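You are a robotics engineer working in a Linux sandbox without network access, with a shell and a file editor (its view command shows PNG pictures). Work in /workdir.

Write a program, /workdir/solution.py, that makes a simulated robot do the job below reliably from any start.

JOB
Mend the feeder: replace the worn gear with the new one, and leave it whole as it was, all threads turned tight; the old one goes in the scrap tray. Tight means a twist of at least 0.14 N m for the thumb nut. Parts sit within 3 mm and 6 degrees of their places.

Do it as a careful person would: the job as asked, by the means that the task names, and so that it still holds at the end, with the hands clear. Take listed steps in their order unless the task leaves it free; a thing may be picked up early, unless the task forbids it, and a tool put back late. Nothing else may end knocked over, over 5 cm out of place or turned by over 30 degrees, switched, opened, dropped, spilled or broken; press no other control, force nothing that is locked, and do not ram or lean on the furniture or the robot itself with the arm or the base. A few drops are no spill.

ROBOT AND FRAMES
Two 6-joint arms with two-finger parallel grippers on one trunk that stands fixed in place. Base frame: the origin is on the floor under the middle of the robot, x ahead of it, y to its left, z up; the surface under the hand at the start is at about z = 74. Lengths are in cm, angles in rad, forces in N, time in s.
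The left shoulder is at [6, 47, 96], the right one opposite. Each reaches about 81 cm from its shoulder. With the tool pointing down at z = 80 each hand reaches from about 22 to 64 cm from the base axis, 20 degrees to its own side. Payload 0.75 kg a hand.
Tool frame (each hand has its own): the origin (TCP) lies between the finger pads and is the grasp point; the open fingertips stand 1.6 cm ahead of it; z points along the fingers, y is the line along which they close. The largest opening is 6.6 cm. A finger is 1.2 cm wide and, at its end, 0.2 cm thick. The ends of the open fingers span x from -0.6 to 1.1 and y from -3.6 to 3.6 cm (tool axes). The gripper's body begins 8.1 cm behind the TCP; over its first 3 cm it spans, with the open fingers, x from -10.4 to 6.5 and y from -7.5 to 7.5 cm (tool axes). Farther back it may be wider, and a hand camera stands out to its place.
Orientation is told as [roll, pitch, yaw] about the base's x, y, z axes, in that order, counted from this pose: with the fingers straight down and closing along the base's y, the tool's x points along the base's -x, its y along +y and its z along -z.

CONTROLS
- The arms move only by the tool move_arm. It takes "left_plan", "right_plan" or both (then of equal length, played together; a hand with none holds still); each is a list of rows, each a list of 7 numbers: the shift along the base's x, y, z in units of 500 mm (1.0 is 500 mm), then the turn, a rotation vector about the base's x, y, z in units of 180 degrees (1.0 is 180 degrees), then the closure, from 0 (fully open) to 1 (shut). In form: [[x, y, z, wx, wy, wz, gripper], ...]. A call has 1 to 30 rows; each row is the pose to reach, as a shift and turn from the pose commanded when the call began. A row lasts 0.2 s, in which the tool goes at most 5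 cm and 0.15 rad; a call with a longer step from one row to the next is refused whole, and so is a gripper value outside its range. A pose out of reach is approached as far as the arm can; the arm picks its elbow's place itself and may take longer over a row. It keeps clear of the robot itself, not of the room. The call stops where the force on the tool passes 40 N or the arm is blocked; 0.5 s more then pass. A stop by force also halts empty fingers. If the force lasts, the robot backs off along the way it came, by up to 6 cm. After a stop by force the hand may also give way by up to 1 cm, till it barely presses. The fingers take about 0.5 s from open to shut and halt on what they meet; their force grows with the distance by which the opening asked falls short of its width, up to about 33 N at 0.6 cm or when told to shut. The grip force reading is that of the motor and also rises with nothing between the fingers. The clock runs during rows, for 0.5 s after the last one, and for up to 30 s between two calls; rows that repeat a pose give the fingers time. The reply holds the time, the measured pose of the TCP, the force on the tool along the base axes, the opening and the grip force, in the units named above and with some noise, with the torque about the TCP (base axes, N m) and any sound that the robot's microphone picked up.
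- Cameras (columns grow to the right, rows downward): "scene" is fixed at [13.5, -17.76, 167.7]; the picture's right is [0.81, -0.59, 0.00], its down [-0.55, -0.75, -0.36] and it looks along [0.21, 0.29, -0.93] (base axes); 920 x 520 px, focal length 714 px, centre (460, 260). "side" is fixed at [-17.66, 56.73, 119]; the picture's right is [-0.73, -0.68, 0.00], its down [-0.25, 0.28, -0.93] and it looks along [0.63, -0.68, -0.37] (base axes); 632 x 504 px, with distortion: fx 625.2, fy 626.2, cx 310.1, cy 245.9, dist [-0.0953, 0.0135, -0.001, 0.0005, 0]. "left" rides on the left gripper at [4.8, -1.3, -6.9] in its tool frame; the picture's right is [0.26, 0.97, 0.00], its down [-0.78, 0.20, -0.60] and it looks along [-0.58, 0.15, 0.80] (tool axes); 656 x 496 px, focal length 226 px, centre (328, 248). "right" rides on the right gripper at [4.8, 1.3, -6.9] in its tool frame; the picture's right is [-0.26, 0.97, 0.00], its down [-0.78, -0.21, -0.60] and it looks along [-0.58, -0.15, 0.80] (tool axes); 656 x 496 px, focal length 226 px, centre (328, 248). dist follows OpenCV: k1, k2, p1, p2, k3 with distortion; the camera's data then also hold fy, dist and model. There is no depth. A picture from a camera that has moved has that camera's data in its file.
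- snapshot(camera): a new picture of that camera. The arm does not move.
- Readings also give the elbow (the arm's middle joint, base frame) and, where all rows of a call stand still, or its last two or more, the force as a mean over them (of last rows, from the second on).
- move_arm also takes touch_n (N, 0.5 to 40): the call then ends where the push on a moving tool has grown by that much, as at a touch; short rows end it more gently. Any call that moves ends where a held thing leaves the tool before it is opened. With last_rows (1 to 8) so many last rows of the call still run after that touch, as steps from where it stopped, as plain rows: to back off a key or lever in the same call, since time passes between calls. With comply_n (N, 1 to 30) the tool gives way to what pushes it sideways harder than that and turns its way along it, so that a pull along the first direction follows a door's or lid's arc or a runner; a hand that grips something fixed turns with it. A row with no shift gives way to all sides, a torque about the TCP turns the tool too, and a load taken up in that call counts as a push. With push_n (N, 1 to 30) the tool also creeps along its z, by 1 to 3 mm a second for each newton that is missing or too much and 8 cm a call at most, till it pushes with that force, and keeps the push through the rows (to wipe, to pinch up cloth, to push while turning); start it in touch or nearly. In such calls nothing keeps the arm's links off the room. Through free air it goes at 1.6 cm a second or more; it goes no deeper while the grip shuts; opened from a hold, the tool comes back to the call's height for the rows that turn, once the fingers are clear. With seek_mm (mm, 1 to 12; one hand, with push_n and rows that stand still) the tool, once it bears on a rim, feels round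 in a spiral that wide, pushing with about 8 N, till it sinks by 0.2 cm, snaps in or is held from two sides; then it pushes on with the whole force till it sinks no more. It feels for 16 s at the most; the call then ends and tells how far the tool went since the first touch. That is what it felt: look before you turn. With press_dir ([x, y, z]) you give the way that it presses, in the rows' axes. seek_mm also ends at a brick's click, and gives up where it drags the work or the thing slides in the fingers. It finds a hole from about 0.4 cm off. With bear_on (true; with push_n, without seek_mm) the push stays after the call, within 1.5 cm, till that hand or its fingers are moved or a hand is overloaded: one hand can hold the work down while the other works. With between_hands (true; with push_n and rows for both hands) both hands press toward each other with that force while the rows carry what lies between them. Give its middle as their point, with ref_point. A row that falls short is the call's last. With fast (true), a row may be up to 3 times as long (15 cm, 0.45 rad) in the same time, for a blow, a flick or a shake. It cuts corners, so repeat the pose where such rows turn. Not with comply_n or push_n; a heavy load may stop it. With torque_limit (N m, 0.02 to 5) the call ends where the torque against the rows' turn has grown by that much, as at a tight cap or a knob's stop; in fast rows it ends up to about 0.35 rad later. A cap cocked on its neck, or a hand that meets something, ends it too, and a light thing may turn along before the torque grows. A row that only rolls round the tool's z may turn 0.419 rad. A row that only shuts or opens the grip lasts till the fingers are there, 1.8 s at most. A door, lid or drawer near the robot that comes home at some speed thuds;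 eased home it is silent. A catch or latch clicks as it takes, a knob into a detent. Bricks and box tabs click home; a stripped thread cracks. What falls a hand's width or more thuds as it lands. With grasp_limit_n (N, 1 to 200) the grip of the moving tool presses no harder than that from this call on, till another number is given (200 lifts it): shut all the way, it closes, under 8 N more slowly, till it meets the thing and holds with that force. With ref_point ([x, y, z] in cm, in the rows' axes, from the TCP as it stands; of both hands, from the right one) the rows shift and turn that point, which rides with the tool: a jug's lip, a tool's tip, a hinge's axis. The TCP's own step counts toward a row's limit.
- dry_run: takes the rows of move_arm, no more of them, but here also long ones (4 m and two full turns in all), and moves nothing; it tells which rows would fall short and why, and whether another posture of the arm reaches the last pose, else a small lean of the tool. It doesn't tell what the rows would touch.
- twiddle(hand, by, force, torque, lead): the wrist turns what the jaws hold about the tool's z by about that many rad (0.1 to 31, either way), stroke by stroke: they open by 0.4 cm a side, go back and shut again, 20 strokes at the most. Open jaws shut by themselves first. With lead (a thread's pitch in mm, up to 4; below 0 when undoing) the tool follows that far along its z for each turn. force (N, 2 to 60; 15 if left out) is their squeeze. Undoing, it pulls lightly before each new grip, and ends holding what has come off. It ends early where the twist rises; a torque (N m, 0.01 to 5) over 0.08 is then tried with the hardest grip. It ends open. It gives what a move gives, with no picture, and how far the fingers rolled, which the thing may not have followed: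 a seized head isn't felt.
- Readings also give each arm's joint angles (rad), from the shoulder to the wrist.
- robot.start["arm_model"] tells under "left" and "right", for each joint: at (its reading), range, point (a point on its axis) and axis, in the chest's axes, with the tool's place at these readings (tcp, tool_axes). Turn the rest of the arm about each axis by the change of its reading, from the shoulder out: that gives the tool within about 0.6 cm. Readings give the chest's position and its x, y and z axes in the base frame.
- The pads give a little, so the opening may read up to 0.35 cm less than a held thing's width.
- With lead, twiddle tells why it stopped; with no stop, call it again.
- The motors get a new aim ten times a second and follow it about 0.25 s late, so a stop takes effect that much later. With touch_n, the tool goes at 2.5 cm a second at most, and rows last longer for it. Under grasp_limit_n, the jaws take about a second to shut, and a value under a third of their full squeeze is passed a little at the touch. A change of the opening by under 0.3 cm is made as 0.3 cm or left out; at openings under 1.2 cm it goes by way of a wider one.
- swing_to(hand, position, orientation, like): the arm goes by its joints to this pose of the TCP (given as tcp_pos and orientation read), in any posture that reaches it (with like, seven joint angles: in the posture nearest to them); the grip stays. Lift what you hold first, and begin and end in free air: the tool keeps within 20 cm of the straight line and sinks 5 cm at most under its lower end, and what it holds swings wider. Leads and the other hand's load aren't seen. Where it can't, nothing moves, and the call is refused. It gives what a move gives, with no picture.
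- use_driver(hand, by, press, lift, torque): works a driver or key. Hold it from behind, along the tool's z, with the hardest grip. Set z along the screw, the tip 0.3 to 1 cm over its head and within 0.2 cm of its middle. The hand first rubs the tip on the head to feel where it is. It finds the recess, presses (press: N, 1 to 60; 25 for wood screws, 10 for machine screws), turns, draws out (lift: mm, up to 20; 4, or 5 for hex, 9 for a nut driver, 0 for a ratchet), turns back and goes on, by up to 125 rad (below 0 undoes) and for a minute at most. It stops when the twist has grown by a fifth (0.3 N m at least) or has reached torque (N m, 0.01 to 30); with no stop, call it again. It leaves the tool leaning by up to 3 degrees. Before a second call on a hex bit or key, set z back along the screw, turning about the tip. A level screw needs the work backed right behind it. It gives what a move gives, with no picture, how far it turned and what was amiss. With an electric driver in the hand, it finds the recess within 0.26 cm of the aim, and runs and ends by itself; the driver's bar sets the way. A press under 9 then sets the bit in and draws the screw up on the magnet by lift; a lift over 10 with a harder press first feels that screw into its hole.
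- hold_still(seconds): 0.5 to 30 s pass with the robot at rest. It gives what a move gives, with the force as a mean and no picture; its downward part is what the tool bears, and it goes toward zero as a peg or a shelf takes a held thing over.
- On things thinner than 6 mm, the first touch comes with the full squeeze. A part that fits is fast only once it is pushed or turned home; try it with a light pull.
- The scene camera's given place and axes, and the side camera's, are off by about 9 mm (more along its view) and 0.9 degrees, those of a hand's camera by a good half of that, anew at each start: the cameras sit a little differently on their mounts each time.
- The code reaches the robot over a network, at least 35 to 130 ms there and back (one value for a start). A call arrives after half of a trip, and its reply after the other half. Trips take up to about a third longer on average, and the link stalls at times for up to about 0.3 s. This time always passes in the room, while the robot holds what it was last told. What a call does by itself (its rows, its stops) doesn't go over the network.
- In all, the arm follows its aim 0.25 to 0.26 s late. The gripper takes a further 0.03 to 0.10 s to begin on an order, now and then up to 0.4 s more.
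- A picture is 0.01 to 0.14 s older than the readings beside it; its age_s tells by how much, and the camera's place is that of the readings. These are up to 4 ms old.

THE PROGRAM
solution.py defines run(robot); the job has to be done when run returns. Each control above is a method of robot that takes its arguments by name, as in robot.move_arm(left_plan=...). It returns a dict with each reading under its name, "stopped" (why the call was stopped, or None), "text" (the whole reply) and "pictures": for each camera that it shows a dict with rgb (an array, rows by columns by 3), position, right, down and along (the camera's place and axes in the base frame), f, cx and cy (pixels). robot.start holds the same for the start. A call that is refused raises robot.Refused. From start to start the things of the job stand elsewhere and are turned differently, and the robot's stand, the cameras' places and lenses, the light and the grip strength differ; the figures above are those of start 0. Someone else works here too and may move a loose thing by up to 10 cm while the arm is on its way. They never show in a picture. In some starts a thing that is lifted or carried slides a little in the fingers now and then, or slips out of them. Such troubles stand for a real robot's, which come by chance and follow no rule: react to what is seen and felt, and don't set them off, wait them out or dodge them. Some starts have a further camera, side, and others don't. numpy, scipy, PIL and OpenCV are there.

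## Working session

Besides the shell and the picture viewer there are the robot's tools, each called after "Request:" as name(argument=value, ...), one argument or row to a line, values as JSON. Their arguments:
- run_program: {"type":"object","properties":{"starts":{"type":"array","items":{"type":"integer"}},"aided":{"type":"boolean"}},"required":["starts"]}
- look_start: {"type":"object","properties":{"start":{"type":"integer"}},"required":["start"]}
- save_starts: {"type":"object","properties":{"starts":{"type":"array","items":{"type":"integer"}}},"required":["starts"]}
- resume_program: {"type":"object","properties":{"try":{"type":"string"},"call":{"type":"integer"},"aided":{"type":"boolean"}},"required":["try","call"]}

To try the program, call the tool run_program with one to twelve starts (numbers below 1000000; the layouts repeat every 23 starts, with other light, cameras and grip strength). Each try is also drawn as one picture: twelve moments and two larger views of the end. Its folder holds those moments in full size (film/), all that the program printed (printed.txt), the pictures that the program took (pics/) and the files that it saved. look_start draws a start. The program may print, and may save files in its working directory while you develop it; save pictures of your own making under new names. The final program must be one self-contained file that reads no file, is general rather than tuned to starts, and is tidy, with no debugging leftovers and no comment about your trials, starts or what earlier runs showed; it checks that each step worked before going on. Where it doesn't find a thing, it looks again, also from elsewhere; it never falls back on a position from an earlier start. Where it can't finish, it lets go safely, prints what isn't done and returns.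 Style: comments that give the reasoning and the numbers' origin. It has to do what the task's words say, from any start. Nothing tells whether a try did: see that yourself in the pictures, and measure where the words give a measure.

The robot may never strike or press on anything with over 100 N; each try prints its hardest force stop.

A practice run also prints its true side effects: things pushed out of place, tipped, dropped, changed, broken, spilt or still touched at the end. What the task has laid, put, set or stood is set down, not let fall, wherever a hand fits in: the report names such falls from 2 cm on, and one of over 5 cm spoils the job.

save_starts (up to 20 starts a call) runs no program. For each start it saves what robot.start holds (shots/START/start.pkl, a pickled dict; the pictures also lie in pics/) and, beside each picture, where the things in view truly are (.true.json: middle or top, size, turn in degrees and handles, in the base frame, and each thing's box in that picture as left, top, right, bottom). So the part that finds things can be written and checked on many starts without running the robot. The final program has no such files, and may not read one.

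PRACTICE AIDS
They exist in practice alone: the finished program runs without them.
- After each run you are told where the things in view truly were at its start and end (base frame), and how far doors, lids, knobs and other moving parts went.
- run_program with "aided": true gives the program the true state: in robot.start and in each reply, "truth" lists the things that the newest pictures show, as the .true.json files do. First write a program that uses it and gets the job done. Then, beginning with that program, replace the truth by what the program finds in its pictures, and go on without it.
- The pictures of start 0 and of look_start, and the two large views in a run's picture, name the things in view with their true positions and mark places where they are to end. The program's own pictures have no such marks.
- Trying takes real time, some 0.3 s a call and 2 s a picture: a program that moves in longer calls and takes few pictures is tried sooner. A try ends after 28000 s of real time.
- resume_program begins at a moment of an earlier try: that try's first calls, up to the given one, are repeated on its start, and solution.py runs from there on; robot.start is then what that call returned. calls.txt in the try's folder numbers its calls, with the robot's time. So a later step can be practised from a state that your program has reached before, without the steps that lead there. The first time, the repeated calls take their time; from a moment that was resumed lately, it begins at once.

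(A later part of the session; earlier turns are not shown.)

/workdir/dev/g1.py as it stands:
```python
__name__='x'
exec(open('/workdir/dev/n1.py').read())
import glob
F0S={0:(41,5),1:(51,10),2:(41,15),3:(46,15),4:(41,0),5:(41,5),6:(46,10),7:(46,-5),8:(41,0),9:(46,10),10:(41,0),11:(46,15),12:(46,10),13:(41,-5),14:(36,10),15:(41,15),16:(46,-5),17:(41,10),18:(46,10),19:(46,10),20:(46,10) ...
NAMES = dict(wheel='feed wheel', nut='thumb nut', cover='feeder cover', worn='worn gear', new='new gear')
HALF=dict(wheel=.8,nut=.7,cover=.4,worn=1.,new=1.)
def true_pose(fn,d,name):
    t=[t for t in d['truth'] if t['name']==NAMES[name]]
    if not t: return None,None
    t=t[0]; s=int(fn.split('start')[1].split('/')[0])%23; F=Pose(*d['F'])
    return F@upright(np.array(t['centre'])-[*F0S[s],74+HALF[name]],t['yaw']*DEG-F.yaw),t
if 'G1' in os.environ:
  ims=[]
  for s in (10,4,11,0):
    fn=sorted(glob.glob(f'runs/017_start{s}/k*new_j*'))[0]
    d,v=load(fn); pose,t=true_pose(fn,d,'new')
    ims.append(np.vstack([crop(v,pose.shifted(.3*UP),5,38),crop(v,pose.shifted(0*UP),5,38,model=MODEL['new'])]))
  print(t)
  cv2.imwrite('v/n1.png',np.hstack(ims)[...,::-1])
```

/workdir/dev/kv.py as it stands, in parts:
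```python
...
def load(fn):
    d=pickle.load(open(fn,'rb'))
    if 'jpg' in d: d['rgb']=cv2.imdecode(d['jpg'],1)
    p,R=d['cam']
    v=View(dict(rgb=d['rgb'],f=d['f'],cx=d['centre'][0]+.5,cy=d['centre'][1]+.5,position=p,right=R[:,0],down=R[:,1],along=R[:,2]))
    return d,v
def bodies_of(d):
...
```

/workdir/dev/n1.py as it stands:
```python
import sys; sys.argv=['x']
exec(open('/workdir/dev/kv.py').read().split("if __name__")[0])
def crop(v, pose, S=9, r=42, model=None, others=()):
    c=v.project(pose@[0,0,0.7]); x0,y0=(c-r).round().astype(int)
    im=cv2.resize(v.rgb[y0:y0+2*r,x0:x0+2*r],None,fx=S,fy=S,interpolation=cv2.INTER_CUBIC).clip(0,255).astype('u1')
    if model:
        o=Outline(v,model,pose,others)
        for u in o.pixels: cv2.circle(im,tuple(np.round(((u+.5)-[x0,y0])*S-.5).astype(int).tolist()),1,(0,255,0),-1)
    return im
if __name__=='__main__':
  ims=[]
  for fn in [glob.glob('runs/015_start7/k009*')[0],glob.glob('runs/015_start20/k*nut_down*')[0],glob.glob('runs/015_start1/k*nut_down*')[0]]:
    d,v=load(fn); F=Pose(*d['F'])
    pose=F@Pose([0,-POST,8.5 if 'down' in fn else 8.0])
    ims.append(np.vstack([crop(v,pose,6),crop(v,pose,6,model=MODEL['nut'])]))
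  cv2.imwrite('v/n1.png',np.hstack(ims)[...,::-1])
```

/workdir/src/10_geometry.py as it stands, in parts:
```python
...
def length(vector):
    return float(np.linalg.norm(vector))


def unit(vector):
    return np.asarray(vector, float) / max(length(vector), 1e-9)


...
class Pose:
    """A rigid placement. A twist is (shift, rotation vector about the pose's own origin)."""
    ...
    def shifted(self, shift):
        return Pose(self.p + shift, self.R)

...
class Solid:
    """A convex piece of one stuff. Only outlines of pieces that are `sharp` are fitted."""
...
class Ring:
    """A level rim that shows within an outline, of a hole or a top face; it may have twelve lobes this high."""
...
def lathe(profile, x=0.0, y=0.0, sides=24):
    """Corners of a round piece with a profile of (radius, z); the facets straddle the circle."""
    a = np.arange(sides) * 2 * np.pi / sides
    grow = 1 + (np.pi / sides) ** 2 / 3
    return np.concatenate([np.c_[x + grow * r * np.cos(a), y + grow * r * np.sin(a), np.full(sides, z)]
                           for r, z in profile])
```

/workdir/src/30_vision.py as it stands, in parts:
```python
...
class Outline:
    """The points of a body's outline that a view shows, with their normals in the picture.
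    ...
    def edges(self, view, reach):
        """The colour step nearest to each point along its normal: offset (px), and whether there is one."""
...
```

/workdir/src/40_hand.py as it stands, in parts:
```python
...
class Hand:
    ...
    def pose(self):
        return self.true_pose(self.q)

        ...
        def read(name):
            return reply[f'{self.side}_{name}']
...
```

View /workdir/v/n1.png

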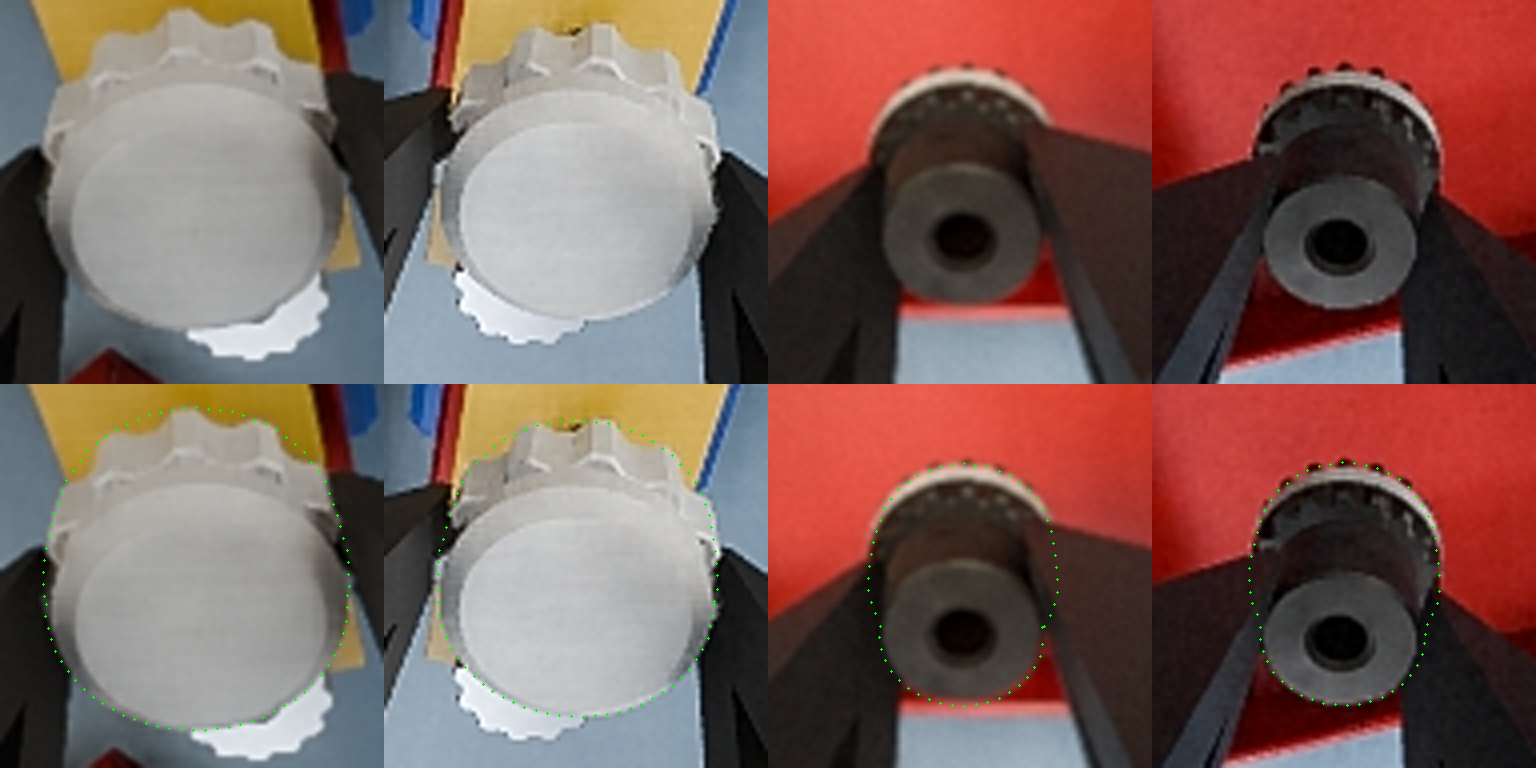

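```bash
cd /workdir && cat > dev/g3.py <<'E'
exec(open('/workdir/dev/g1.py').read())
np.set_printoptions(precision=2,suppress=True,linewidth=200)
def data_of(name):
    out=[]
    for fn in sorted(glob.glob(f'runs/01[57]_start*/k*{name}_[ijd]*')):
        d,v=load(fn)
        if d['held']!=name: continue
        P,t=true_pose(fn,d,name)
        if P is not None: out.append((fn,d,v,P,t))
    return out
def G(top,hole,teeth=1.015,hubsharp=True):
    return [Solid('brass', lathe([(teeth, 0), (teeth, 0.88)])), Solid('brass', lathe([(0.795, 0.88), (0.795, 1.98)]),sharp=hubsharp), Ring(hole,1.98)]+([Ring(top,1.98)] if top else [])
def W(top,skirt=True,r=1.55):
    return [Solid('white', lathe([(r, 0), (r, 0.9)]),sharp=skirt), Solid('white', lathe([(1.46, 0.9), (1.46, 1.42), (1.28, 1.6)]))]+([Ring(top,1.6)] if top else [])
def ev(name,variants):
    data=data_of(name); print(name,len(data))
    for label,m,tip in variants:
        E=[];T=[]
        for fn,d,v,P,t in data:
          tool=Pose(*d['tool']); oth=[b for b in bodies_of(d) if b[0] is not MODEL[name]]; u=unit(P.p-v.pose.p); axes=np.kron(np.eye(2),tool.R)
          spread = axes @ np.diag(np.square([0.4, 0.04, 0.25, 1 * DEG, tip*DEG, 1*DEG])) @ axes.T
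          for dz in (-.2,.2):
            S=P.shifted(u*dz); g=tool.inv()@S; S=tool@Pose(g.p*[1,0,1],g.R)
            f=Fit(v,m,S,S,spread,oth)
            e=(f.pose@[0,0,HALF[name]]-P@[0,0,HALF[name]]); foot=f.pose.p-P.p
            if t['tilt']<=1: E.append([*(foot@tool.R),f.pose.tilt/DEG,(tool.R.T@f.pose.R[:,2])[0]/DEG,f.share,dz*(e@u)/.04])
            elif dz>0: T.append(f"{t['tilt']}:{f.pose.tilt/DEG:.0f}/{e@u:.2f}")
        E=np.array(E); print(f'{label:16s}',E.mean(0),E.std(0)[:6],np.abs(E[:,0]).max().round(2),' '.join(T[:12]))
if os.environ.get('A')=='1':
  ev('new',[('old',MODEL['new'],1.5),('top.77',G(.77,.345),1.5),('top.77 t6',G(.77,.345),6),('top.76 t6 nohub',G(.76,.345,hubsharp=False),6),('top.78 t6 teeth1',G(.78,.345,.99,False),6),('top.78 t6 t1.03',G(.78,.33,1.03,False),6)])
  ev('wheel',[('old',MODEL['wheel'],1.5),('top',W(1.28),1.5),('top1.26',W(1.26),1.5),('top noskirt',W(1.28,False),1.5),('r1.52',W(1.28,True,1.52),1.5)])
E
A=1 python3 dev/g3.py
```

```text
new 53
old              [-0.06  0.02  0.05  0.79  0.87  0.83  0.31] [0.06 0.04 0.09 0.41 0.58 0.07] 0.23 2:0/-0.04 2:1/0.13 8:1/0.43 7:1/0.38 6:1/0.46 7:1/0.43 9:1/0.49 10:2/0.60 17:2/0.69 2:0/0.30
top.77           [-0.07  0.02  0.07  0.71  0.03  0.91  0.17] [0.04 0.04 0.07 0.39 0.88 0.05] 0.2 2:2/-0.00 2:0/0.09 8:5/0.16 7:4/0.12 6:4/0.18 7:4/0.15 9:5/0.14 10:4/0.16 17:3/0.82 2:1/0.19
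top.77 t6        [-0.07  0.02  0.06  1.55  0.52  0.91  0.16] [0.06 0.04 0.08 1.21 1.91 0.05] 0.26 2:2/-0.01 2:1/0.06 8:7/0.10 7:5/0.10 6:5/0.17 7:6/0.16 9:7/0.09 10:8/0.17 17:17/0.12 2:4/0.23
top.76 t6 nohub  [-0.06  0.01 -0.03  1.45  1.17  0.9   0.18] [0.05 0.04 0.08 1.17 1.61 0.06] 0.23 2:1/-0.08 2:2/-0.04 8:7/-0.00 7:6/-0.02 6:6/0.05 7:6/0.03 9:8/-0.02 10:9/0.03 17:15/0.24 2:5/0.14
top.78 t6 teeth1 [-0.05  0.01  0.05  1.61 -0.2   0.88  0.18] [0.06 0.04 0.08 1.01 1.92 0.06] 0.31 2:2/-0.02 2:0/0.07 8:6/0.10 7:4/0.06 6:4/0.14 7:5/0.16 9:6/0.08 10:8/0.20 17:16/0.16 2:3/0.24
top.78 t6 t1.03  [-0.11  0.02  0.07  1.82  1.27  0.9   0.2 ] [0.07 0.04 0.09 1.39 1.94 0.05] 0.3 2:1/0.01 2:3/0.08 8:7/0.12 7:5/0.11 6:5/0.20 7:6/0.17 9:7/0.11 10:9/0.23 17:17/0.15 2:4/0.27
wheel 59
old              [ 0.02 -0.04  0.03  0.23 -0.25  0.73  0.11] [0.05 0.03 0.06 0.16 0.63 0.04] 0.19 
top              [-0.04 -0.02  0.09  1.74 -1.17  0.65  0.61] [0.11 0.03 0.14 1.03 1.77 0.06] 0.3 
top1.26          [-0.06 -0.02  0.11  1.14 -1.01  0.66  0.49] [0.1  0.03 0.13 0.84 1.23 0.07] 0.28 
top noskirt      [-0.07 -0.02  0.12  1.22 -0.74  0.74  1.14] [0.19 0.04 0.23 0.82 1.21 0.08] 0.37 
r1.52            [ 0.   -0.02  0.04  1.98 -1.46  0.65  0.66] [0.12 0.03 0.14 0.93 1.75 0.06] 0.27 
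```

```bash
cd /workdir && cat > dev/g4.py <<'E'
exec(open('/workdir/dev/g3.py').read())
data=[x for x in data_of('new') if x[4]['tilt']<=1]
def ringfit(r,z,teeth=False):
    out=[]
    for fn,d,v,P,t in data:
        oth=[b for b in bodies_of(d) if b[0] is not MODEL['new']]
        def model(r,z):
            if teeth: return [Solid('brass', lathe([(r, z), (r, 0.88)])), Solid('brass', lathe([(0.795, 0.88), (0.795, 1.98)]),sharp=False)]
            return [Solid('brass', lathe([(1.015, 0), (1.015, 0.88)]),sharp=False), Solid('brass', lathe([(0.795, 0.88), (0.795, max(z,1.9))]),sharp=False), Ring(r,z)]
        f=Fit(v,model(r,z),P,P,[.2,.2,.001,1e-4,1e-4,1e-4],oth)
        o=Outline(v,model(r,z),f.pose,oth); off,th=o.edges(v,2)
        tool=Pose(*d['tool'])
        out.append([*((f.pose.p-P.p)@tool.R)[:2],np.median(off[th])*length(P@[0,0,z]-v.pose.p)/v.f,f.share])
    out=np.array(out); print(r,z,'shift x,y, dr, share',out.mean(0).round(3).tolist(),out.std(0).round(3).tolist())
ringfit(.78,1.98); ringfit(.78,1.9); ringfit(.34,1.98); ringfit(.33,1.9); ringfit(1.015,0,True)
E
python3 dev/g4.py
```

```text
0.78 1.98 shift x,y, dr, share [-0.021, 0.017, -0.001, 0.884] [0.037, 0.034, 0.009, 0.064]
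0.78 1.9 shift x,y, dr, share [-0.07, 0.025, -0.001, 0.866] [0.046, 0.047, 0.009, 0.083]
0.34 1.98 shift x,y, dr, share [-0.044, 0.016, 0.004, 0.93] [0.046, 0.04, 0.004, 0.21]
0.33 1.9 shift x,y, dr, share [-0.079, 0.02, 0.013, 0.772] [0.048, 0.046, 0.004, 0.373]
1.015 0 shift x,y, dr, share [-0.055, 0.013, 0.0, 0.826] [0.045, 0.045, 0.006, 0.109]
```

```bash
cd /workdir && cat > dev/g5.py <<'E'
exec(open('/workdir/dev/g3.py').read())
def G(top,hole,teeth,z0,hubsharp):
    return [Solid('brass', lathe([(teeth, z0), (teeth, 0.88)])), Solid('brass', lathe([(0.795, 0.88), (0.795, 1.95),(top,2.0)]),sharp=hubsharp), Ring(hole,2.0),Ring(top,2.0)]
ev('new',[('a',G(.78,.344,1.0,0.04,True),4),('b',G(.775,.344,1.0,0.04,False),4),('c',G(.775,.344,1.0,0.0,True),4),('d',G(.77,.344,1.0,0.05,True),2.5)])
E
python3 dev/g5.py
```

```text
new 53
a                [-0.06  0.01  0.08  1.6  -0.17  0.9   0.16] [0.06 0.04 0.08 0.9  1.83 0.05] 0.21 2:2/0.02 2:1/0.10 8:6/0.10 7:4/0.11 6:4/0.16 7:5/0.17 9:6/0.09 10:8/0.24 17:16/0.16 2:3/0.24
b                [-0.04  0.01  0.05  1.39 -0.11  0.89  0.18] [0.05 0.04 0.08 0.86 1.62 0.05] 0.19 2:2/-0.01 2:2/0.07 8:6/0.09 7:5/0.08 6:4/0.13 7:5/0.13 9:6/0.06 10:8/0.16 17:9/0.58 2:3/0.18
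c                [-0.06  0.01  0.07  1.46  0.2   0.91  0.16] [0.06 0.04 0.08 0.99 1.77 0.05] 0.21 2:2/0.01 2:2/0.09 8:6/0.10 7:5/0.10 6:5/0.16 7:5/0.15 9:6/0.06 10:8/0.17 17:13/0.30 2:3/0.17
d                [-0.04  0.01  0.03  1.05 -0.11  0.9   0.16] [0.05 0.04 0.08 0.64 1.29 0.05] 0.17 2:2/-0.03 2:0/0.06 8:6/0.07 7:5/0.08 6:4/0.13 7:5/0.11 9:6/0.03 10:7/0.12 17:8/0.51 2:2/0.18
```

```bash
cd /workdir && grep -v "^fixed\|^PIC" runs/017_start10/log.txt | awk '/MOVE cover bench/{p=1} /MOVE worn/{p=0} p' | sed -e 's/ | .*//' -e 's/ tw .* w / w /' -e 's/ q2.*//' | cut -c1-150 | awk '/shut/{s++} s>=1' | tail -28
```

```text
   step #224 p [-16.42  -8.81   0.22] off [0. 0.] lean [-0.3 -0.5] B 4.3 F [ 0 -2] w 3.33
   step #225 p [-16.42  -8.81   0.22] off [0. 0.] lean [-0.3 -0.5] B 4.8 F [ 0 -2] w 3.33
   step #226 p [-16.42  -8.81   0.22] off [0. 0.] lean [-0.3 -0.5] B 5.4 F [ 0 -2] w 3.33
   step #227 p [-16.42  -8.81   0.22] off [0. 0.] lean [-0.3 -0.5] B 5.2 F [ 0 -3] w 3.33
   step #228 p [-16.42  -8.81   0.22] off [0. 0.] lean [-0.3 -0.5] B 4.7 F [-1 -3] w 3.33
   step #229 p [-16.42  -8.81   0.22] off [0. 0.] lean [-0.3 -0.5] B 4.8 F [-1 -3] w 3.33
   step #230 p [-16.42  -8.81   0.22] off [0. 0.] lean [-0.3 -0.5] B 4.5 F [ 0 -2] w 3.33
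   step #231 p [-16.42  -8.81   0.22] off [0. 0.] lean [-0.3 -0.5] B 5.0 F [ 1 -1] w 3.33
   step #232 p [-16.42  -8.81   0.22] off [0. 0.] lean [-0.3 -0.5] B 4.9 F [ 0 -2] w 3.33
   step #233 p [-16.42  -8.81   0.22] off [0. 0.] lean [-0.3 -0.5] B 4.1 F [ 0 -2] w 3.33
   step #234 p [-16.42  -8.81   0.22] off [0. 0.] lean [-0.3 -0.5] B 5.0 F [ 0 -2] w 3.33
   step #235 p [-16.42  -8.81   0.22] off [0. 0.] lean [-0.3 -0.5] B 5.5 F [ 0 -2] w 3.33
   step #236 p [-16.42  -8.81   0.22] off [0. 0.] lean [-0.3 -0.5] B 4.7 F [ 0 -2] w 3.33
   step #237 p [-16.42  -8.81   0.22] off [0. 0.] lean [-0.3 -0.5] B 3.6 F [ 0 -2] w 3.33
   step #238 p [-16.42  -8.81   0.22] off [0. 0.] lean [-0.3 -0.5] B 4.5 F [ 0 -3] w 3.33
   step #239 p [-16.42  -8.81   0.22] off [0. 0.] lean [-0.3 -0.5] B 4.6 F [ 0 -3] w 3.33
   step #240 p [-16.42  -8.81   0.22] off [0. 0.] lean [-0.3 -0.5] B 4.7 F [ 1 -2] w 3.33
   step #241 p [-16.42  -8.81   0.22] off [0. 0.] lean [-0.3 -0.5] B 4.8 F [ 0 -3] w 3.33
   step #242 p [-16.42  -8.81   0.22] off [0. 0.] lean [-0.3 -0.5] B 5.3 F [ 0 -3] w 3.33
   step #243 p [-16.42  -8.81   0.22] off [0. 0.] lean [-0.3 -0.5] B 3.7 F [ 0 -2] w 3.33
   step #244 p [-16.42  -8.81   0.22] off [0. 0.] lean [-0.3 -0.5] B 5.3 F [ 0 -2] w 3.33
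   step #245 p [-16.42  -8.81   0.22] off [0. 0.] lean [-0.3 -0.5] B 4.2 F [ 0 -2] w 3.33
   step #246 p [-16.42  -8.81   0.22] off [0. 0.] lean [-0.3 -0.5] B 4.0 F [ 0 -2] w 3.33
NOTE 248 right None ['heard: thud']
open #248 p [-14.71  -5.61  16.95] off  lean [ 0.2 -0.4] B -3.9 F [0 1] w 4.84
   step #249 p [-13.15  -2.56  25.34] off [1.56 3.05] lean [-4.5 -9.4] B -3.5 F [0 1] w 4.84
spot cover 0.94 1.00 37 [-14.89  -3.82   0.  ] moved [1.52 4.99 0.  ]
      TRUE cover [-14.8  -4.    0. ] est-true [-0.09  0.18  0.  ] yaw -75.00 tilt 0 est tilt 0.00
```

```bash
cd /workdir && cat src/00_dbg.py src/40_hand.py
```

```text
import pickle as _pk, numpy as _np
_np.set_printoptions(precision=2, suppress=True, linewidth=200)
_LOGF = open('log.txt', 'w') if __name__ != '__main__' and not globals().get('OFFLINE') else None
def LOG(*a):
    s = ' '.join(f'{x:.2f}' if isinstance(x, (float, _np.floating)) else str(x) for x in a)
    if _LOGF: _LOGF.write(s + '\n'); _LOGF.flush()
    else: print(s)
_N = [0]; _J = {}
NAMES = dict(wheel='feed wheel', nut='thumb nut', cover='feeder cover', worn='worn gear', new='new gear', tray='scrap tray')
def TRUE(rep, name):
    for t in rep.get('truth', []):
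        if t['name'] == name: return t
def KEEP(tag, view, hand=None, **kw):
    _N[0] += 1; job = _J['job']
    d = dict(jpg=cv2.imencode('.png', view.rgb.astype('u1'))[1], f=view.f, centre=view.centre, cam=(view.pose.p, view.pose.R), truth=_J.get('truth'))
    if getattr(job, 'feeder', None) is not None:
        d.update(F=(job.feeder.p, job.feeder.R), on=list(job.mounted), loose={k: (v.p, v.R) for k, v in job.loose.items()})
    if hand is not None:
        d.update(side=hand.side, tool=(hand.pose.p, hand.pose.R), width=hand.width, held=hand.held, q=hand.q, error=hand.error,
                 grip=None if hand.grip is None else (hand.grip.p, hand.grip.R))
    for k, v in kw.items(): d[k] = (v.p, v.R) if hasattr(v, 'R') else v
    _pk.dump(d, open(f'k{_N[0]:03d}_{tag}.pkl', 'wb'))
    LOG(f'PIC k{_N[0]:03d}_{tag}')
def TRUTH(name, pose):
    t = TRUE(dict(truth=_J.get('truth') or []), NAMES[name]); job = _J['job']
    if t and 'centre' in t and 'F0' in _J:
        h = dict(wheel=.8, nut=.69, cover=.4, worn=.99, new=.99)[name]
        c = _np.array(t['centre']) - _J['F0']
        LOG('      TRUE', name, c - [0, 0, h], 'est-true', pose @ [0, 0, h] - job.feeder.p - c, 'yaw', t['yaw'], 'tilt', t['tilt'], 'est tilt', pose.tilt / DEG)
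class SPY:
    def __init__(self, robot):
        self.robot, self.start, self.Refused, self.n = robot, robot.start, robot.Refused, 0
        t = TRUE(robot.start, 'feed wheel')
        if t: _J['F0'] = _np.array([round(t['centre'][0]), round(t['centre'][1]), 74.0])
    def __getattr__(self, name):
        def call(**kw):
            r = getattr(self.robot, name)(**kw); self.n += 1; _J['n'] = self.n
            if name == 'snapshot': _J['truth'] = r.get('truth')
            return r
        return call
def NOTE(hand, reply):
    x = [l for l in reply['text'].split('\n') if l.strip() and not l.startswith(('left', 'right', 'chest', 'time', 'stops so far'))]
    if x or reply['stopped']: LOG('NOTE', _J.get('n'), hand.side, reply['stopped'], x)
def STATE(hand, tag, goal=None):
    P = hand.pose @ hand.grip if hand.held else hand.pose @ Pose([0, 0, TIP], TOOL_DOWN)
    LOG(tag, f"#{_J.get('n')}", 'p', P.p - _J['job'].feeder.p, 'off', '' if goal is None else (P.p - goal @ hand.point)[:2], 'lean', (P.R[:2, 2] / DEG).round(1), f'B {hand.bearing:.1f}', 'F', hand.force[:2].round().astype(int),
        'tw', hand.twist, 'w', hand.width, 'q2', hand.q[2], 'lead', ((hand.command - hand.q) * 1000).round().astype(int))


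# ---------------------------------------------------------------- a hand

class Mishap(Exception):
    """A step has not worked, but may when it is begun afresh."""


class Trouble(Exception):
    """The job can't be finished."""


# Command minus reading, per joint (rad): its mean under the arm's own weight, and the friction's
# dead band to either side of that. Measured by stepping the arm to and fro in free air.
SAG = np.array([0.0, -0.023, -0.010, 0.0, 0.0, 0.0])
PLAY = np.array([0.004, 0.016, 0.008, 0.002, 0.003, 0.007])
WRIST = 20.0        # from the TCP back to the wrist's centre
EASY_REACH = 59.3   # from the shoulder to the wrist's centre; the straight arm has 60.5
STRAIGHT = 0.45     # least reading of the elbow, which is straight at 0.21
OPENING = 6.7       # opening per unit of closure, with the pads just touching at closure 0.99


class Hand:
    """An arm with its gripper and camera, steered by where the tool truly is.

    The readings are off by joint zero errors, and the camera by its mount. Those are estimated
    (a Kalman filter) from every picture that shows the feeder or the fingers. The state is:
    6 joint offsets, the mount's twist in the tool frame, and a shift of the arm's base.
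    """

    def __init__(self, robot, side):
        self.robot, self.side, self.sign = robot, side, 1 if side == 'left' else -1
        model, chest = robot.start['arm_model'][side], np.array(robot.start['chest position'])
        self.joints = [j for j, axis in enumerate(model['axis']) if any(axis)]
        self.zero = np.array(model['at'])[self.joints]
        self.limits = np.array(model['range'])[self.joints] + [0.06, -0.06]
        self.limits[2, 0] = STRAIGHT
        self.axes = [unit(model['axis'][j]) for j in self.joints]
        self.pivots = [chest + model['point'][j] for j in self.joints]
        self.home = Pose(chest + model['tcp'], Rotation.from_matrix(np.array(model['tool_axes']).T).as_matrix())
        self.shoulder = self.pivots[1]
        axes = np.array([[0.2562, 0.9666, 0], [-0.7755, 0.2055, -0.597], [-0.577, 0.153, 0.8023]])
        axes[[0, 1, 2], [0, 1, 1]] *= self.sign
        self.given_mount = Pose([4.8, -1.3 * self.sign, -6.9], Rotation.from_matrix(axes.T).as_matrix())
        self.forget()
        self.closure, self.held, self.grip, self.heard, self.calibrated = 0.0, None, None, set(), False
        self.q = np.array(robot.start[side + '_joint angles'])[self.joints]
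        self.take(robot.start)
        self.command = self.q + SAG / 2
        # A picture's data give the read pose too, but for a fixed offset.
        seen = View(robot.start['pictures'][side]).pose @ self.given_mount.inv()
        self.picture_offset = self.chain(self.q)[0].minus(seen)

    # ---- kinematics

    def chain(self, q):
        """The tool's pose at these joint angles, and its twist per joint."""
        pose, axes, pivots = Pose(), [], []
        for axis, pivot, angle in zip(self.axes, self.pivots, q - self.zero):
            axes.append(pose.R @ axis)
            pivots.append(pose @ pivot)
            R = turn(axis * angle)
            pose = pose @ Pose(pivot - R @ pivot, R)
        pose = pose @ self.home
        return pose, np.r_[np.cross(axes, pose.p - np.array(pivots)).T, np.transpose(axes)]

    def solve(self, pose, q, limits):
        """Joint angles for a pose. At a joint's limit the place goes first and the tool leans."""
        scale = np.array([1, 1, 1, 1.5, 1.5, 1.5])
        low, high = limits.T
        for _ in range(40):
            at, jacobian = self.chain(q)
            miss, jacobian = scale * pose.minus(at), scale[:, None] * jacobian
            free = np.ones(6, bool)
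            for _ in range(2):
                J = jacobian * free
                step = np.linalg.solve(J.T @ J + 1e-3 * np.eye(6), J.T @ miss)
                free &= ~(((q <= low) & (step < 0)) | ((q >= high) & (step > 0)))
            last, q = q, np.clip(q + step * min(1, 0.3 / (np.abs(step).max() + 1e-9)), low, high)
            if np.abs(q - last).max() < 2e-5:
                break
        return q

    def true_pose(self, q, error=None):
        error = self.error if error is None else error
        return self.chain(q + error[:6])[0].shifted(error[12:])

    def angles_for(self, pose, q=None):
        """The readings at which the tool truly has this pose."""
        limits = np.r_[self.limits[:5], [[-np.inf, np.inf]]] + self.error[:6, None]
        q = self.solve(pose.shifted(-self.error[12:]), (self.q if q is None else q) + self.error[:6], limits)
        q = q - self.error[:6]
        return np.r_[q[:5], np.clip(wrap(q[5]), *self.limits[5])]

    def leaned(self, pose):
        """The pose, leaned about the fingertips till the wrist is within easy reach, and that lean."""
        shoulder = self.shoulder + self.error[12:]
        axis = unit(np.cross(UP, shoulder - pose.p))
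        for lean in np.arange(60) * DEG:
            tool = pose.turned(turn(axis * lean), [0, 0, TIP])
            if length(tool @ [0, 0, -WRIST] - shoulder) < EASY_REACH:
                break
        return tool, lean

    def lean_at(self, place):
        return self.leaned(pointing_down(place + UP * (TIP + 1)))[1]

    def camera(self, error=None):
        error = self.error if error is None else error
        return self.true_pose(self.q, error) @ self.given_mount.plus(error[6:12])

    @property
    def pose(self):
        return self.true_pose(self.q)

    @property
    def point(self):
        """The point of the tool that is steered: the foot of what it holds, or else between the fingertips."""
        return self.grip.p if self.held else np.array([0, 0, TIP])

    def height_at(self, pose):
        return (pose @ self.point)[2] - BENCH

    @property
    def height(self):
        return self.height_at(self.pose)

    # ---- readings and their errors

    def forget(self):
        """Before any picture, the errors are only known by their told size."""
        self.error = np.zeros(15)
        self.doubt = np.diag(np.r_[np.array([2.5, 1, 1, 3, 3, 3]) * DEG, [0.45] * 3, [0.4 * DEG] * 3, 1.5, 1.5, 0.4] ** 2)

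    def take(self, reply):
        """Note a reply. The joint readings are coarse; the TCP's reading gives finer angles."""
        def read(name):
            return reply[f'{self.side}_{name}']
        R = Rotation.from_euler('xyz', read('orientation')).as_matrix() @ TOOL_DOWN
        self.moved_to(self.refined(Pose(read('tcp_pos'), R), np.array(read('joint angles'))[self.joints]))
        self.width, self.stopped = read('width'), reply['stopped']
        self.force = np.array(reply.get(self.side + '_mean force', read('wrist_force')))
        self.twist = -np.array(read('wrist_torque')) @ R[:, 2]      # against turning clockwise
        for line in reply['text'].splitlines():
            if line.startswith('heard'):
                self.heard.update(re.findall('[a-z]+', line))
        self.reply = reply  #dbg
        NOTE(self, reply)  #dbg

    @property
    def bearing(self):
        """The upward force on the tool as the shoulder alone tells it; the elbow's friction drops out."""
        arm = self.chain(self.q)[0] @ [0, 0, -WRIST] - self.shoulder
        return self.force[2] - arm[2] * (self.force[:2] @ arm[:2]) / (arm[:2] @ arm[:2])

    def refined(self, pose, q):
        at, jacobian = self.chain(q)
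        J = jacobian / np.r_[[0.01] * 3, [0.001] * 3][:, None]
        miss = pose.minus(at) / np.r_[[0.01] * 3, [0.001] * 3]
        return q + np.linalg.solve(J.T @ J + np.eye(6) / 0.004 ** 2, J.T @ miss)

    def moved_to(self, q):
        """The links bend differently in another posture, so old pictures count for less there."""
        way = length(self.chain(q)[0].p - self.chain(self.q)[0].p) + 3 * abs(q[5] - self.q[5])
        drift = np.r_[np.array([0.01, 0.015, 0.015, 0.03, 0.03, 0.02]) * DEG, np.zeros(6), [0.004] * 3]
        self.doubt = self.doubt + np.diag(drift ** 2) * way
        self.q = q

    def sensitivity(self, measure):
        now = measure(self.error)
        return np.array([measure(self.error + e).minus(now) for e in 1e-4 * np.eye(15)]).T / 1e-4

    def learn(self, measure, fit, floor):
        """Correct the errors so that measure(errors), a pose, comes to what a fit has found."""
        H = self.sensitivity(measure)
        noise = np.linalg.inv(fit.weight + 1e-6 * np.eye(6)) + np.diag(np.square(floor))
        gain = self.doubt @ H.T @ np.linalg.inv(H @ self.doubt @ H.T + noise)
        self.error = self.error + gain @ fit.pose.minus(measure(self.error))
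        self.doubt = (np.eye(15) - gain @ H) @ self.doubt
        self.doubt = (self.doubt + self.doubt.T) / 2

    def look(self):
        view = View(self.robot.snapshot(camera=self.side)['pictures'][self.side])
        self.moved_to(self.refined((view.pose @ self.given_mount.inv()).plus(self.picture_offset), self.q))
        view.pose = self.camera()
        return view

    def in_the_way(self):
        """What rides with the hand and hides things from its camera."""
        riders = [(fingers(self.width), self.pose)]
        return riders + ([(MODEL[self.held], self.pose @ self.grip)] if self.held else [])

    def see_fingers(self, view):
        """Find the camera's mount from where the fingers show."""
        model, tool, camera = fingers(self.width), self.pose, view.pose
        starts = [tool.shifted(camera.R[:, 2] * d) for d in (-0.8, -0.4, 0, 0.4, 0.8)]
        start, score = search(view, model, starts, (), 36)
        start = Pose(start @ [0, 0, TIP] - tool.R[:, 2] * TIP, tool.R)
        fit = Fit(view, model, start, tool, [0.5] * 3 + [0.4 * DEG] * 3, reaches=(6, 4, 3, 2, 1.5))
        LOG('fingers', self.side, score, fit.share, fit.count, fit.pose.minus(tool))  #dbg
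        if fit.share < 0.7:
            return False
        self.learn(lambda e: camera @ self.given_mount.plus(e[6:12]).inv(), fit, [0.02] * 3 + [0.2 * DEG] * 3)
        view.pose = self.camera()
        return True

    def see_fixed(self, view, model, place, others=()):
        """Correct the errors from a body whose place is known."""
        camera, others = view.pose, list(others) + self.in_the_way()

        def shown(error):
            return camera @ self.camera(error).inv() @ place

        H = self.sensitivity(shown)
        spread = 4 * H @ self.doubt @ H.T + np.diag(np.square([0.1] * 3 + [0.5 * DEG] * 3))
        scale = view.f / length(place.p - camera.p)
        reach = int(np.clip(scale * np.sqrt(np.trace(spread[:3, :3])), 6, 60))
        starts = [place]
        if reach > 15:
            middle = Pose(place.p + 5 * UP)
            starts = [middle @ Pose(unit(middle.p - camera.p) * d, turn(UP * a * DEG)) @ middle.inv() @ place
                      for a in (-7, -3.5, 0, 3.5, 7) for d in (-1, 0, 1)]
        start, score = search(view, model, starts, others, reach)
        fit = Fit(view, model, start, place, spread, others, (6, 5, 4, 3, 2, 1.5) if reach > 15 else (3, 2, 1.5))
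        LOG('fixed', self.side, reach, score, fit.share, fit.count, (fit.pose @ [0, 0, 8] - place @ [0, 0, 8]), fit.pose.minus(place)[3:] / DEG)  #dbg
        if fit.share < 0.6 or fit.count < 50:
            return False
        self.learn(shown, fit, [0.01] * 3 + [0.1 * DEG] * 3)
        view.pose = self.camera()
        return True

    def see_held(self, view, others):
        """Find how the held part sits. The pads fix it along y; it may have slid or tipped between them."""
        tool, model, others = self.pose, MODEL[self.held], list(others) + [(fingers(self.width), self.pose)]
        expected, axes = tool @ self.grip, np.kron(np.eye(2), tool.R)
        tipping = 5 * DEG if self.held == 'cover' else 1.5 * DEG     # the tilt of a short round part hardly shows
        spinning = 5 * DEG if self.held == 'nut' else 1 * DEG
        spread = axes @ np.diag(np.square([0.4, 0.04, 0.25, 1 * DEG, tipping, spinning])) @ axes.T
        fit = fit_part(view, self.held, [expected], expected, spread, others)
        start = search(view, model, [expected.shifted(tool.R[:, 2] * d) for d in (-0.4, 0, 0.4, 0.8)], others, 14)[0]
        moved = fit_part(view, self.held, [start], expected, spread, others)
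        LOG('held', self.held, fit.share, fit.count, (tool.inv() @ fit.pose).minus(self.grip) / np.repeat([1, DEG], 3), '|', moved.share, moved.count, (tool.inv() @ moved.pose).minus(self.grip) / np.repeat([1, DEG], 3))  #dbg
        fit = moved if moved.share > fit.share + 0.1 else fit
        if fit.share > 0.45:
            self.grip = tool.inv() @ fit.pose

    # ---- motion

    def play(self, rows):
        """One call of move_arm. False if it was stopped, which also moves the command to where the arm is."""
        self.take(self.robot.move_arm(**{self.side + '_plan': rows}))
        if self.stopped:
            self.command = self.q.copy()
        if self.held and ('left the tool' in (self.stopped or '') or self.width < 0.6 * PARTS[self.held].width):
            lost, self.held = self.held, None
            raise Mishap(f'the {PARTS[lost].title} slipped out of the fingers')
        return not self.stopped

    def send(self, commands):
        """Play joint commands as rows, with more rows put between them where a step is too long."""
        waypoints = [self.chain(self.command)[0]]
        for command in commands:
            last = waypoints[-1]
            twist = self.chain(command)[0].minus(last)
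            n = max(1, int(np.ceil(max(length(twist[:3]) / 4.5, length(twist[3:]) / 0.14))))
            waypoints += [last.plus(twist * (i + 1) / n) for i in range(n)]
        for i in range(0, len(waypoints) - 1, 30):
            origin, part = waypoints[i], waypoints[i + 1:i + 31]
            if not self.play([np.r_[pose.minus(origin) / np.repeat([50, np.pi], 3), self.closure].tolist() for pose in part]):
                return False
        self.command = np.array(commands[-1])
        return True

    def swing(self, q):
        """Go to these joint angles in free air. Rows only shift the command; after this it is known exactly."""
        like = np.zeros(7)
        like[self.joints] = q
        pose = self.chain(q)[0]
        orientation = Rotation.from_matrix(pose.R @ TOOL_DOWN).as_euler('xyz')
        self.take(self.robot.swing_to(hand=self.side, position=pose.p.tolist(), orientation=orientation.tolist(),
                                      like=like.tolist()))
        self.command = self.q.copy() if self.stopped else q

    def travel(self, *poses):
        """Go through free air along straight lines, to within a few millimetres."""
        q, steps = self.q, []
        for pose in poses:
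            start, end = q, self.angles_for(pose, q)
            a, b = self.true_pose(start).p, self.true_pose(end).p
            n = max(2, int(np.ceil(max(length(b - a) / 3, np.abs(end - start).max() / 0.12))))
            for share in np.arange(1, n + 1) / n:
                between = start + (end - start) * share
                before, q = q, self.angles_for(Pose(a + (b - a) * share, self.true_pose(between).R), between)
                steps.append(q + SAG + 0.6 * np.clip((q - before) / 0.003, -1, 1) * PLAY)
        if not self.send(steps + steps[-1:]):
            raise Mishap(f'the {self.side} arm was stopped on its way')

    def step(self, goal, rise):
        """Rise by so much (sink, if below 0) while the steered point is brought over its place in `goal`.

        The wrist has the least friction, so it takes out the last 0.15 cm, and the lean that this
        leaves is put up with to 1 degree. Errors are taken out by 0.6 per step, as joints slip in
        jerks. Where the base or the shoulder has to turn round, its command skips the dead band.
        """
        now, point = self.pose, self.point
        aim = self.true_pose(self.angles_for(goal.shifted(UP * (self.height + rise - self.height_at(goal)))))
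        miss, spin = 0.6 * (goal @ point - now @ point)[:2], 0.6 * aim.minus(now)[3:]
        coarse = beyond(miss, 0.6 * 0.15)
        R = turn(np.r_[beyond(spin[:2], 0.6 * DEG), beyond(spin[2:], 0.15 * DEG)])
        way = self.angles_for(now.turned(R, point).shifted(np.r_[coarse, rise])) - self.q
        wrist = self.chain(self.q + self.error[:6])[1][:, 3:5]
        lever = wrist[:3] + np.cross(wrist[3:].T, now.R @ point).T
        way[3:5] += np.linalg.solve(lever[:2], miss - coarse)
        wish = [np.sign(way[0]) * (abs(way[0]) > 0.0007), -np.sign(rise), 0, 0, 0, 0]
        lacking = SAG + 0.6 * PLAY * wish - (self.command - self.q)
        slack = np.where(lacking * wish > 0, lacking, 0)
        rows = max(1, int(abs(rise) / 0.3))
        done = self.send([self.command + slack + way * (i + 1) / rows for i in range(rows)])
        STATE(self, '   step', goal)  #dbg
        return done

    def slide(self, goal, pace=0.3, limit=7.0, until=None):
        """Go straight up or down to a pose. False if more than `limit` N resist; free air reads up to 5."""
        way = np.sign(self.height_at(goal) - self.height)
        for _ in range(60):
            rest = way * (self.height_at(goal) - self.height)
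            if rest < 0.1 or until in self.heard:
                return True
            if not self.step(goal, way * min(rest, pace)) or -way * self.bearing > limit:
                break
        return False

    def rise(self, by, limit=12.0):
        return self.slide(self.pose.shifted(UP * by), 0.45, limit)

    def settle(self, goal, within=0.07):
        """Take out what is left of the error. Near full stretch a step may overshoot by 0.6 cm in height.

        Where the height is good, a slight sinking keeps the shoulder's friction one way.
        """
        for attempt in range(12):
            miss = goal @ self.point - self.pose @ self.point
            level = abs(miss[2]) < 0.17 + 0.01 * attempt
            if level and length(miss[:2]) < within + 0.01 * attempt or self.bearing > 8:
                return
            self.step(goal, -0.02 if level else 0.7 * miss[2])

    def relax(self):
        """Put every joint's command in the middle of its dead band: the tool then pushes nowhere."""
        self.send([self.q + SAG])

    def set_opening(self, width):
        self.closure = float(np.clip(0.99 - width / OPENING, 0, 1))
        self.send([self.command] * 2)

    def roll(self, angle):
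        """Turn the last joint alone; more than 0 is anticlockwise from above."""
        calls = int(np.ceil(abs(angle) / 3))
        for _ in range(calls):
            part = self.sign * angle / calls
            n, axis = int(np.ceil(abs(part) / 0.4)), self.chain(self.command)[1][3:, 5]
            rows = [[0, 0, 0, *(axis * part * (i + 1) / n / np.pi), self.closure] for i in range(n)]
            if not self.play(rows):
                raise Mishap(f'the {self.side} wrist was stopped')
            self.command = self.command + [0, 0, 0, 0, 0, part]

    @property
    def rolled(self):
        return self.sign * self.q[5]
```

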